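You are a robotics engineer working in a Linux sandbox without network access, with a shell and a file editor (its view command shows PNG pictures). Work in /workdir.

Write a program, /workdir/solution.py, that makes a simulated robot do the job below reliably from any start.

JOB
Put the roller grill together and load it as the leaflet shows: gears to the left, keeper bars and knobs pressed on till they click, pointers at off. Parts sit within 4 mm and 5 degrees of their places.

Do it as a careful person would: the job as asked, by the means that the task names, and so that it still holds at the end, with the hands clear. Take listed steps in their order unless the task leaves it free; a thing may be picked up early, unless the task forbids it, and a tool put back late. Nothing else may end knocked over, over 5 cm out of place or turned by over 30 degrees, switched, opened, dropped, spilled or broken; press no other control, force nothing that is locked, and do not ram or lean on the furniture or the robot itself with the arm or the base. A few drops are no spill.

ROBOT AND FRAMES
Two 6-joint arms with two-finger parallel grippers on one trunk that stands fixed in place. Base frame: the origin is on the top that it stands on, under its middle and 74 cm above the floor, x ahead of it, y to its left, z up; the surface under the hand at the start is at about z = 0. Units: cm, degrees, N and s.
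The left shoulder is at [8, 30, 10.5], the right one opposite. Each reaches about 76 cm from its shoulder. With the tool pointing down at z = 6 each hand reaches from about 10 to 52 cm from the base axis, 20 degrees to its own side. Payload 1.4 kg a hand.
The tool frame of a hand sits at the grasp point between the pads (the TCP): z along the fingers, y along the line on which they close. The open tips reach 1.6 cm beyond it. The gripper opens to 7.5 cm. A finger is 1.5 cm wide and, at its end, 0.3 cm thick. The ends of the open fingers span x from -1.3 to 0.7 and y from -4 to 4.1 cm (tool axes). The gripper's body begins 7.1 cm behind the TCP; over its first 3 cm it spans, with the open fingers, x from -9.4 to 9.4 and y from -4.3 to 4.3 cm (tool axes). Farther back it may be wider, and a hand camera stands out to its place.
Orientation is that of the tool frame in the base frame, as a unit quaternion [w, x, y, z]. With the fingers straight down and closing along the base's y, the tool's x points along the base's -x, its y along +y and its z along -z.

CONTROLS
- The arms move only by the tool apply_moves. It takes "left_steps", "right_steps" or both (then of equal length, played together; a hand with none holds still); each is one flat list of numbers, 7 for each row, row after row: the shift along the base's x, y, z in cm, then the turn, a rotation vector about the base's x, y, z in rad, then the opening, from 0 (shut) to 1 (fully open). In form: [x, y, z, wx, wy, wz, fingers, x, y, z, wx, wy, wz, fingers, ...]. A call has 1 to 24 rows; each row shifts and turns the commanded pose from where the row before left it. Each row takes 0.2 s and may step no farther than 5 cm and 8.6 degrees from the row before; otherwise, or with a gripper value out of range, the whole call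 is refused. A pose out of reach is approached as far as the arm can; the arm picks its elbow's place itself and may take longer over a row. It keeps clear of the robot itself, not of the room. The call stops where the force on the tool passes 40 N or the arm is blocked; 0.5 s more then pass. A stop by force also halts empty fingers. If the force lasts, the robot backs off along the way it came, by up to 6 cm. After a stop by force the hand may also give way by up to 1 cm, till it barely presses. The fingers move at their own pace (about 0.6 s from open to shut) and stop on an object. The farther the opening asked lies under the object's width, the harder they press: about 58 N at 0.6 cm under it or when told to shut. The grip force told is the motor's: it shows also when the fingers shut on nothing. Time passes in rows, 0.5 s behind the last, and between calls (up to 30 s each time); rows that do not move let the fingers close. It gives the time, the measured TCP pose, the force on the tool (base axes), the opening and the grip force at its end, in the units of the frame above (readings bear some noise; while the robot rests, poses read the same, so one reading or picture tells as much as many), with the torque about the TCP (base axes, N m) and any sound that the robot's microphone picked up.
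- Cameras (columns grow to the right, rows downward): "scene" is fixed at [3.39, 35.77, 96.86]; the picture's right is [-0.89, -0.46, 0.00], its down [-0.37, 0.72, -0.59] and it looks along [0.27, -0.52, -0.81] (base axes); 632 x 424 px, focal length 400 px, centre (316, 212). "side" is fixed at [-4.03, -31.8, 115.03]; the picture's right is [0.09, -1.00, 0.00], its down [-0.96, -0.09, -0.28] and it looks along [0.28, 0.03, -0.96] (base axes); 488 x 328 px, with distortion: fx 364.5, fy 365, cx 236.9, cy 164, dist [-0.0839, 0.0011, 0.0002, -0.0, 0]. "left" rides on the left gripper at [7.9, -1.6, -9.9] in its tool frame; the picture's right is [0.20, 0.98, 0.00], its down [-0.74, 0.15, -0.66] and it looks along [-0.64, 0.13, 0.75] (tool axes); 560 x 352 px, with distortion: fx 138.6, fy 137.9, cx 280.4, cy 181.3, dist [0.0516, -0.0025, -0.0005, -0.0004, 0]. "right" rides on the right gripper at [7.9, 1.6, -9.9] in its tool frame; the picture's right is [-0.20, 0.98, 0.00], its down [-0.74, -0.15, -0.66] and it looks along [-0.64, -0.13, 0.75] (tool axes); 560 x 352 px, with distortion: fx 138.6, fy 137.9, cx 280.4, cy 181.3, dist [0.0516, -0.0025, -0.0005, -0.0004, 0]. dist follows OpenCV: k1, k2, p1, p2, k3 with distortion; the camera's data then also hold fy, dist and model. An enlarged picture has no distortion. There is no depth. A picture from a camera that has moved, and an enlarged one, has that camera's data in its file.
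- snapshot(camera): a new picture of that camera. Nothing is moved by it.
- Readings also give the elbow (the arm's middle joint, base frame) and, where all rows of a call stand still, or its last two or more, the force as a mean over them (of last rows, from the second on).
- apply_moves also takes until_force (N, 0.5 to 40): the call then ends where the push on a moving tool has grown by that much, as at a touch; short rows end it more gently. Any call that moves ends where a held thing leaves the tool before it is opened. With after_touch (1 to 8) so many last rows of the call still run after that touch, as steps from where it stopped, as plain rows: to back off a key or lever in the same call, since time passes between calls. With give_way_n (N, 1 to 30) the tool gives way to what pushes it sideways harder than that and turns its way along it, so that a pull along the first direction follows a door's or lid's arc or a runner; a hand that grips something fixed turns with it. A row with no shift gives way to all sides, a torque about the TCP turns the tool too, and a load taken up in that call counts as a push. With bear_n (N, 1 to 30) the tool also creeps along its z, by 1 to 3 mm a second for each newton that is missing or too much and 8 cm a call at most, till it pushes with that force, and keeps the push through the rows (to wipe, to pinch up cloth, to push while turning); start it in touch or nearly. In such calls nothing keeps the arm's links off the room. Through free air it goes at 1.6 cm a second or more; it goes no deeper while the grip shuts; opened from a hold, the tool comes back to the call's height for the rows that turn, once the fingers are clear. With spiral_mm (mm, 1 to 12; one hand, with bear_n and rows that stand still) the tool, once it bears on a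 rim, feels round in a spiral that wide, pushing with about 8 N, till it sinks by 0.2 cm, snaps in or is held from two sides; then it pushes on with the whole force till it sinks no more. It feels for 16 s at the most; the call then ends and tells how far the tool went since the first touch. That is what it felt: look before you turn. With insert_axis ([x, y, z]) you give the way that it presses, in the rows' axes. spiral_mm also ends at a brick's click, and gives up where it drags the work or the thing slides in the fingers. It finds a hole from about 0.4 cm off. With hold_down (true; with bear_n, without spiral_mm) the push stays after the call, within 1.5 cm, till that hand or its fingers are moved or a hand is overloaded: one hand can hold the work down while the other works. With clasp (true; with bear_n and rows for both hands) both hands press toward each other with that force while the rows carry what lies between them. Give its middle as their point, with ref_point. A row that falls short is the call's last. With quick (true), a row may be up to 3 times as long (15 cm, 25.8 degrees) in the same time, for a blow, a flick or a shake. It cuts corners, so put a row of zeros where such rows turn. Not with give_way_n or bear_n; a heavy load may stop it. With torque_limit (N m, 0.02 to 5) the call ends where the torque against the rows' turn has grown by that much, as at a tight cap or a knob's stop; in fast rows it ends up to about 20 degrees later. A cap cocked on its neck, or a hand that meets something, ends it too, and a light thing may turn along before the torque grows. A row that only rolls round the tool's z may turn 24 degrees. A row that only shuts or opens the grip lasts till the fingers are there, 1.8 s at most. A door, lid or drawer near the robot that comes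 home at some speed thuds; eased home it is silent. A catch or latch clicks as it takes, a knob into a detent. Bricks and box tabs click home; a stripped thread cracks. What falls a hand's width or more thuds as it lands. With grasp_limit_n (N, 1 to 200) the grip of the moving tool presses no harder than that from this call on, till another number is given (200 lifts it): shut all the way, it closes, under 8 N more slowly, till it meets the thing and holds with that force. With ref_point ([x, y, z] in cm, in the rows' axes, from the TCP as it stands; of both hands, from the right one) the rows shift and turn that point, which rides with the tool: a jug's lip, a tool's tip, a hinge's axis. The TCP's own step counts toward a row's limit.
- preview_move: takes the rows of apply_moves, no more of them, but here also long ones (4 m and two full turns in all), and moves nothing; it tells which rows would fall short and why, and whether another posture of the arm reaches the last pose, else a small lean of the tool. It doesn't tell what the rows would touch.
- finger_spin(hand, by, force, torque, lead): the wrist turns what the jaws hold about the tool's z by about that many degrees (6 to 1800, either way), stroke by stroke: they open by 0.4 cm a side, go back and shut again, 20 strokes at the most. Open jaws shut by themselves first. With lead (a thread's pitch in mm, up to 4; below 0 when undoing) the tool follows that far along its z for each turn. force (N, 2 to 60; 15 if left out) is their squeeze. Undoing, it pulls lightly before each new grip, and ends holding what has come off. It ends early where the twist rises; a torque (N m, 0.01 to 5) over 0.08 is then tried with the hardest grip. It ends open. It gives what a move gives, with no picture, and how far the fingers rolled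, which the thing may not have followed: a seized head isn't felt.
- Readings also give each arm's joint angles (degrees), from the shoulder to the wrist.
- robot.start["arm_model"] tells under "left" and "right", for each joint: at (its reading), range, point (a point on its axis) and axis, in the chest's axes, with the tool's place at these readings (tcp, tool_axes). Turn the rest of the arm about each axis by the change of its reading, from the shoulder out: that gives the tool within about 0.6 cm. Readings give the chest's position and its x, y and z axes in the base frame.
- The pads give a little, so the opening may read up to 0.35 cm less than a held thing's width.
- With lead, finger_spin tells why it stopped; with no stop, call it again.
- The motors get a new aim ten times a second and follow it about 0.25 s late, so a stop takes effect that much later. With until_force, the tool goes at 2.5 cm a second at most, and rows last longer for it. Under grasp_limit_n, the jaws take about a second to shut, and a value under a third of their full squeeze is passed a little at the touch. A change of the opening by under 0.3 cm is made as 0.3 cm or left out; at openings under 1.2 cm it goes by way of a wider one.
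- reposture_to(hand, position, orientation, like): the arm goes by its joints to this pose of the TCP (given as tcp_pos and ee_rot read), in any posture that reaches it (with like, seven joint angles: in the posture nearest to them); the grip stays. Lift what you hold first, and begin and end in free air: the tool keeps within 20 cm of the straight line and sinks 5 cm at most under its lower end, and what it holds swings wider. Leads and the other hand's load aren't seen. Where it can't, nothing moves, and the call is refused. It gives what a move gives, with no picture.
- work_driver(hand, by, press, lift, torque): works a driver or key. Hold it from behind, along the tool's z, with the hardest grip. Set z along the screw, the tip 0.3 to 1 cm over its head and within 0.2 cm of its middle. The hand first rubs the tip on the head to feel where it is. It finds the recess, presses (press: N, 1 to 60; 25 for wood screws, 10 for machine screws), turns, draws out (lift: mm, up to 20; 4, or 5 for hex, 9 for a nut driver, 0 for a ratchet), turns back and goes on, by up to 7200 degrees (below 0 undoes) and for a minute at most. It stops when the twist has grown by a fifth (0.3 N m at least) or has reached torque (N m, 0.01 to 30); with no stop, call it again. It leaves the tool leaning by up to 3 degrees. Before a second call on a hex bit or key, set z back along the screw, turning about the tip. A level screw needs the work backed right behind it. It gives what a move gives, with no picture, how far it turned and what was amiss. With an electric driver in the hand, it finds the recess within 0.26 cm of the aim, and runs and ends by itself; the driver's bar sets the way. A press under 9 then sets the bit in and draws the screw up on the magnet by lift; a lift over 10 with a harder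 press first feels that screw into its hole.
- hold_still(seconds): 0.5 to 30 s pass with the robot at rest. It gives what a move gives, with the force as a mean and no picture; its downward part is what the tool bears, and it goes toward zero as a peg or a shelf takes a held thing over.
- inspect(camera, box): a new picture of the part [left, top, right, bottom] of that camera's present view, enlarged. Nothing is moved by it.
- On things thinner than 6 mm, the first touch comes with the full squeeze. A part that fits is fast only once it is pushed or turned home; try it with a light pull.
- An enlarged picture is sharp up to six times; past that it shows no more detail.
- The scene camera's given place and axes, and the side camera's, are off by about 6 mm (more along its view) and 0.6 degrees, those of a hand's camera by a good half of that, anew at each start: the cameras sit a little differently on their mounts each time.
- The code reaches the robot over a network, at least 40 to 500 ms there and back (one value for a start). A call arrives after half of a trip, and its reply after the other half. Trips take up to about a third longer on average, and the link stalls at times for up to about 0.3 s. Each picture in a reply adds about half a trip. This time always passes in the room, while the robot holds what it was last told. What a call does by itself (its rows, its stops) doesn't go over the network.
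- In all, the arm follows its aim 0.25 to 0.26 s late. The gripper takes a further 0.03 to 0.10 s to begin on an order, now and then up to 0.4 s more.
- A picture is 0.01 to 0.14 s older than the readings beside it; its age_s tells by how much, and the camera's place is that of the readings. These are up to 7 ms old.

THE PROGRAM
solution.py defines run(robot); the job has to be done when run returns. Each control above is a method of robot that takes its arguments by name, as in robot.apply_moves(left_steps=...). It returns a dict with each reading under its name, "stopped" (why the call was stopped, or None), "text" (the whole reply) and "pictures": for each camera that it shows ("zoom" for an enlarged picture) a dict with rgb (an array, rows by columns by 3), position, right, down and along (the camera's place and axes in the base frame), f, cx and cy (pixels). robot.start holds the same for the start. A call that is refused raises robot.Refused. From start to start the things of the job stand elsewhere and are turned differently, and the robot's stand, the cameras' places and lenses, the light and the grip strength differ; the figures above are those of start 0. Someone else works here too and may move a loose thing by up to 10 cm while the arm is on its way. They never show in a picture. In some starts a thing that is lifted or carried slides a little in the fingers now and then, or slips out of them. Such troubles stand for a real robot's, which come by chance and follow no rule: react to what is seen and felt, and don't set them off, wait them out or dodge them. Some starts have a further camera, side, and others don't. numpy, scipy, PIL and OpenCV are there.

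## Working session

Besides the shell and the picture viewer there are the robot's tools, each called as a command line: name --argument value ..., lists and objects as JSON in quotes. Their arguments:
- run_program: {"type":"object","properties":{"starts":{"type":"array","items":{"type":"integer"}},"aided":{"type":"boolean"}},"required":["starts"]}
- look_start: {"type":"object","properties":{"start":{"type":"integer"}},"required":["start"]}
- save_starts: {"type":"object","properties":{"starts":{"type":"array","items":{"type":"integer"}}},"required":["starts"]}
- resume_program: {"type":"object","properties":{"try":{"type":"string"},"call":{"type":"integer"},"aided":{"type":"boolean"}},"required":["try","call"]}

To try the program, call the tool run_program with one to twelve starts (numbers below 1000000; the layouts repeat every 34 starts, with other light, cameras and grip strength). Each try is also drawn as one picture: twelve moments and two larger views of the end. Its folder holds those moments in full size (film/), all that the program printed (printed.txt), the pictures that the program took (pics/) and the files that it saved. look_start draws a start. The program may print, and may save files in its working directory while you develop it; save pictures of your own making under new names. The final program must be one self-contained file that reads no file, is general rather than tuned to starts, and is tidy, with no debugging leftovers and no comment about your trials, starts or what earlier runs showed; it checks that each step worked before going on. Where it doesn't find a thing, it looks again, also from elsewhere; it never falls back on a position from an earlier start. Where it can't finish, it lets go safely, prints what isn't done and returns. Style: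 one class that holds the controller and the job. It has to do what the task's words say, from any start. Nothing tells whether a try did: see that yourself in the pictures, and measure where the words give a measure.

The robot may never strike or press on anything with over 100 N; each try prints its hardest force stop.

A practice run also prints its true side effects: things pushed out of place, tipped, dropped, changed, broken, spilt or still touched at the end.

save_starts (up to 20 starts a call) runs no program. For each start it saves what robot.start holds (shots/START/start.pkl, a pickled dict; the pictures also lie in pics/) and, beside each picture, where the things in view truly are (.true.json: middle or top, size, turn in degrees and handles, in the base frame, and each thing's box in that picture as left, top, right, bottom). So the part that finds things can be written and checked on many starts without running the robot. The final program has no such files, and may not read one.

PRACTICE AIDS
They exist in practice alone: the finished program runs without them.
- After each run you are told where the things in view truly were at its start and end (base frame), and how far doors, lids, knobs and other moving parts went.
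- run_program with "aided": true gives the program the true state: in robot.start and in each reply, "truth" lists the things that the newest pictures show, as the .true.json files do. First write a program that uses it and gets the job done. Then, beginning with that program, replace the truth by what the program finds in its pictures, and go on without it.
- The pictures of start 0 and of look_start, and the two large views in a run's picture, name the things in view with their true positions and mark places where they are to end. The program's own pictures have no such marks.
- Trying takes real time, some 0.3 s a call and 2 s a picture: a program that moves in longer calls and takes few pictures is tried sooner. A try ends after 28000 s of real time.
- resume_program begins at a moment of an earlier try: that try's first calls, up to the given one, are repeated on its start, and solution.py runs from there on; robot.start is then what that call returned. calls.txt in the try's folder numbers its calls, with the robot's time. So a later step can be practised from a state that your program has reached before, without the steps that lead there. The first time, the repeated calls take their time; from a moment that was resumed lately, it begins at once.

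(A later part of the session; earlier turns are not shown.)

View /workdir/m.png

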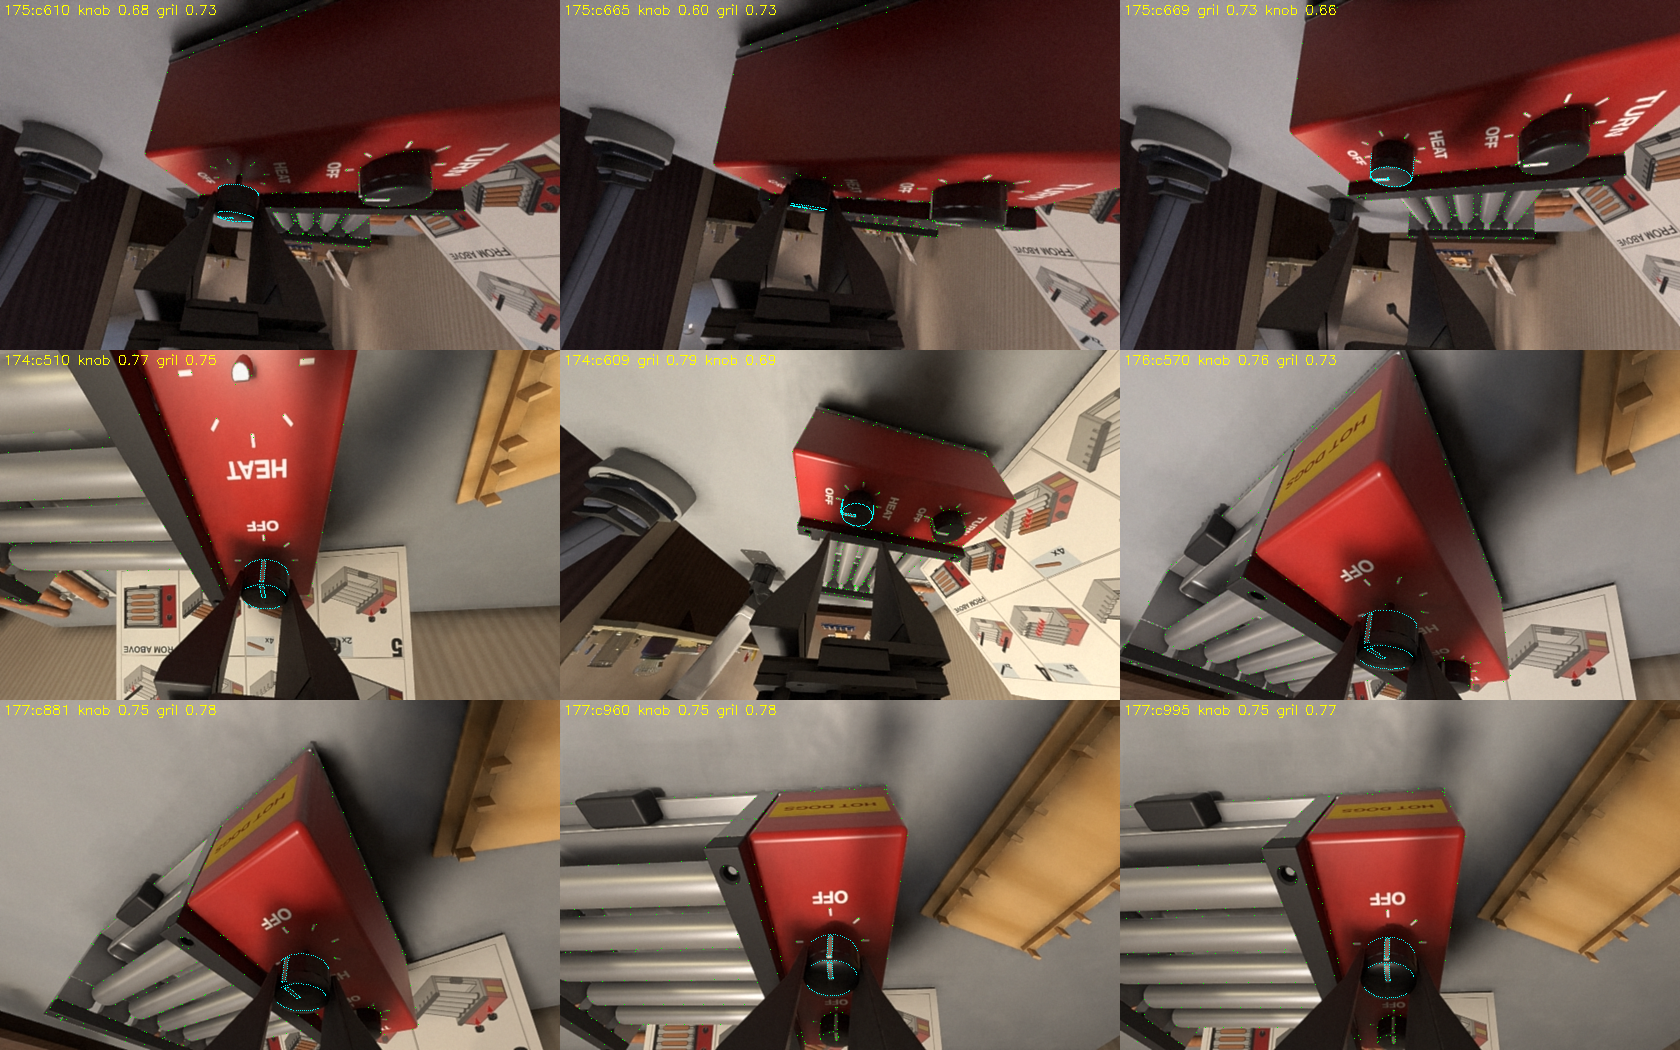

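```bash
cd /workdir && for s in 170 171 173 174 175 176 177 178 180; do awk -v s=$s '/PLAN knob/{k=1} /PLAN brat/{k=0} k&&/ seat /{l=$0; sub(/.*seat /,"",l); last=l; if(on) printf " yaw%s", $NF} k&&/steer.*\/0.13/{a=$4" "$5} k&&/steer.*\/0.15/{b=$4" "$5" "$6} k&&/bear 8 /{printf "\n%s %s] %s]", s,a,b} k&&/bear/&&!/bear 0/{f=$3} k&&/snap/{printf " snap>%s",f; on=1} k&&/pop/{printf " POP"} k&&/didn.t click/{printf " FAIL"} k&&/fingers 4/{on=0}' runs/028_start$s/log.txt; done; echo; for s in 170 171 173 174 175 176 177 178 180; do awk -v s=$s '/PLAN keep/{k=1} /PLAN knob/{k=0} k&&/steer.*\/0.15/{b=$4" "$5" "$6} k&&/bear 8 /{printf "; %s %s]", s,b} k&&/bear/&&!/bear 0/{f=$3} k&&/snap/{printf " snap>%s",f} k&&/pop/{printf " POP"}' runs/028_start$s/log.txt; done
```

```text
170 [0.06 0.03] [0.15 -0.05 0.02] snap>18 yaw0]
170 [0.06 -0.05] [0.02 0.08 -0.02] snap>13 yaw0.3]
171 [-0.06 -0.02] [-0.1 0.09 -0.12] snap>8 yaw0.4]
171 [-0.05 -0.05] [0.07 -0.12 0.02] snap>8 yaw0]
173 [-0.15 -0.05] [0.04 0.18 -0.16] snap>13 yaw0.1]
173 [-0.04 0.02] [0.01 -0.03 -0.02] snap>13 yaw-0.2]
174 [0.01 0.04] [-0.06 -0 0.76] FAIL
174 [0.06 0.04] [0.04 0.07 0.46] snap>8 yaw0.1]
174 [0.1 0.07] [0.05 0.05 0.06] snap>8 yaw-0.1]
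175 [-0.04 0.06] [0.14 -0.15 0.12] snap>13 yaw-0.2]
175 [0.04 -0.04] [-0.02 -0.02 0.75] FAIL
175 [-0.12 0.19] [-0.02 0.14 0.24] snap>13 yaw0.7]
176 [0.1 0.09] [0.1 0.07 0.05] snap>8 yaw0.1]
176 [-0.16 -0.28] [-0.14 -0.21 0.78] FAIL
176 [0.01 -0.01] [0.12 0.17 -0.05] snap>8 yaw0.4]
177 [-0.03 0.04] [-0.04 0.06 -0.05] snap>8 yaw0.4]
177 [-0.21 -0.39] [-0.15 -0.43 0.69] FAIL
177 [-0.09 -0.29] [-0.06 -0.32 0.8] FAIL
177 [-0.09 -0.27] [-0.08 -0.22 0.79] FAIL
177 [-0.05 0.09] [0.02 0.03 -0.07] snap>8 yaw0.1]
178 [-0.14 -0.02] [-0.11 0 0.05] snap>8 yaw-0.3] POP
178 [0.07 -0.14] [0.01 -0.16 -0.02] snap>8 yaw0.2]
178 [0.18 -0.1] [-0.22 -0.21 0.3] snap>8 yaw0.3]
180 [-0.04 0.08] [-0.03 0.04 -0.04] snap>8 yaw0.1]
180 [0.07 -0.14] [0.07 0.08 0.07] snap>8 yaw0.4]
; 170 [0.01 0 0.51] snap>8 POP snap>13; 170 [0.03 0.03 -0.03] snap>8; 171 [-0.02 0.03 0.34] snap>13; 171 [-0.03 0.03 -0.15] snap>8; 173 [-0.02 0.1 1.06] snap>8; 173 [-0.06 0.02 -0.09] snap>8; 174 [0 0.13 -0.07] snap>13; 174 [-0.18 -0.05 0.15] snap>8 POP snap>13; 175 [0.04 -0.03 0.02] snap>8 POP snap>13; 175 [-0.01 0.02 -0.03] snap>13; 176 [0.17 -0.01 -0.03] snap>18; 176 [0.01 0.01 0.19] snap>13; 177 [0.09 0.22 -0.04] snap>8; 177 [0.09 0.06 0.02] snap>13; 178 [-0.06 0.02 -0.03] snap>8 POP snap>13; 178 [0 -0.05 0.19] snap>13; 180 [-0.05 0.01 0.12] snap>8; 180 [-0 -0.04 0.13] snap>13 POP snap>18
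```

```bash
cd /workdir && ls && wc -l src/*.py && cat mk.sh
```

```text
__pycache__
a.txt
b.txt
cal1.pkl
cal9.pkl
cand_102.pkl
cand_104.pkl
cand_106.pkl
cand_109.pkl
cand_110.pkl
cand_112.pkl
cand_114.pkl
cand_116.pkl
cand_119.pkl
cand_123.pkl
cand_128.pkl
cand_131.pkl
d1.py
d2.py
d3.py
d4.py
d5.py
d6.py
d7.out
d7.py
d8.py
d9.py
dev.py
e1.py
e2.py
e3.py
e4.py
ed.py
explib.py
gp.pkl
kin.py
leaf.pkl
leafims.pkl
lg.py
lg.sh
ll.sh
load.py
m.png
m2.png
mk.sh
mkexp.sh
mock.py
mock_a.txt
mock_b.txt
montage.py
ms.py
old
p1.py
pfit.py
pics
plot.py
runs
shots
solution.py
sq.py
src
start0
sv.py
sv2.py
t1.py
t10.py
t11.py
t12.py
t13.py
t14.py
t15.py
t16.py
t17.py
t18.py
t19.py
t2.py
t20.py
t21.py
t22.py
t3.py
t4.py
t5.py
t6.py
t7.py
t8.py
t9.py
top.py
truth.py
ver_102.pkl
ver_104.pkl
ver_106.pkl
ver_109.pkl
ver_110.pkl
ver_112.pkl
ver_114.pkl
ver_116.pkl
ver_119.pkl
ver_123.pkl
ver_128.pkl
ver_131.pkl
vis0.py
x0.py
x1.py
x2.py
x3.py
x4.py
x5.py
x6.py
x7.py
x8.py
  172 src/a_head.py
  201 src/b_shapes.py
  185 src/c_vision.py
  116 src/d_arm.py
  231 src/e_move.py
  267 src/f_see.py
   84 src/g_plan.py
  209 src/h_job.py
 1465 total
#!/bin/bash
cat /workdir/src/[a-y]_*.py /workdir/dev.py /workdir/$1 > /workdir/solution.py; python -m py_compile /workdir/solution.py
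```

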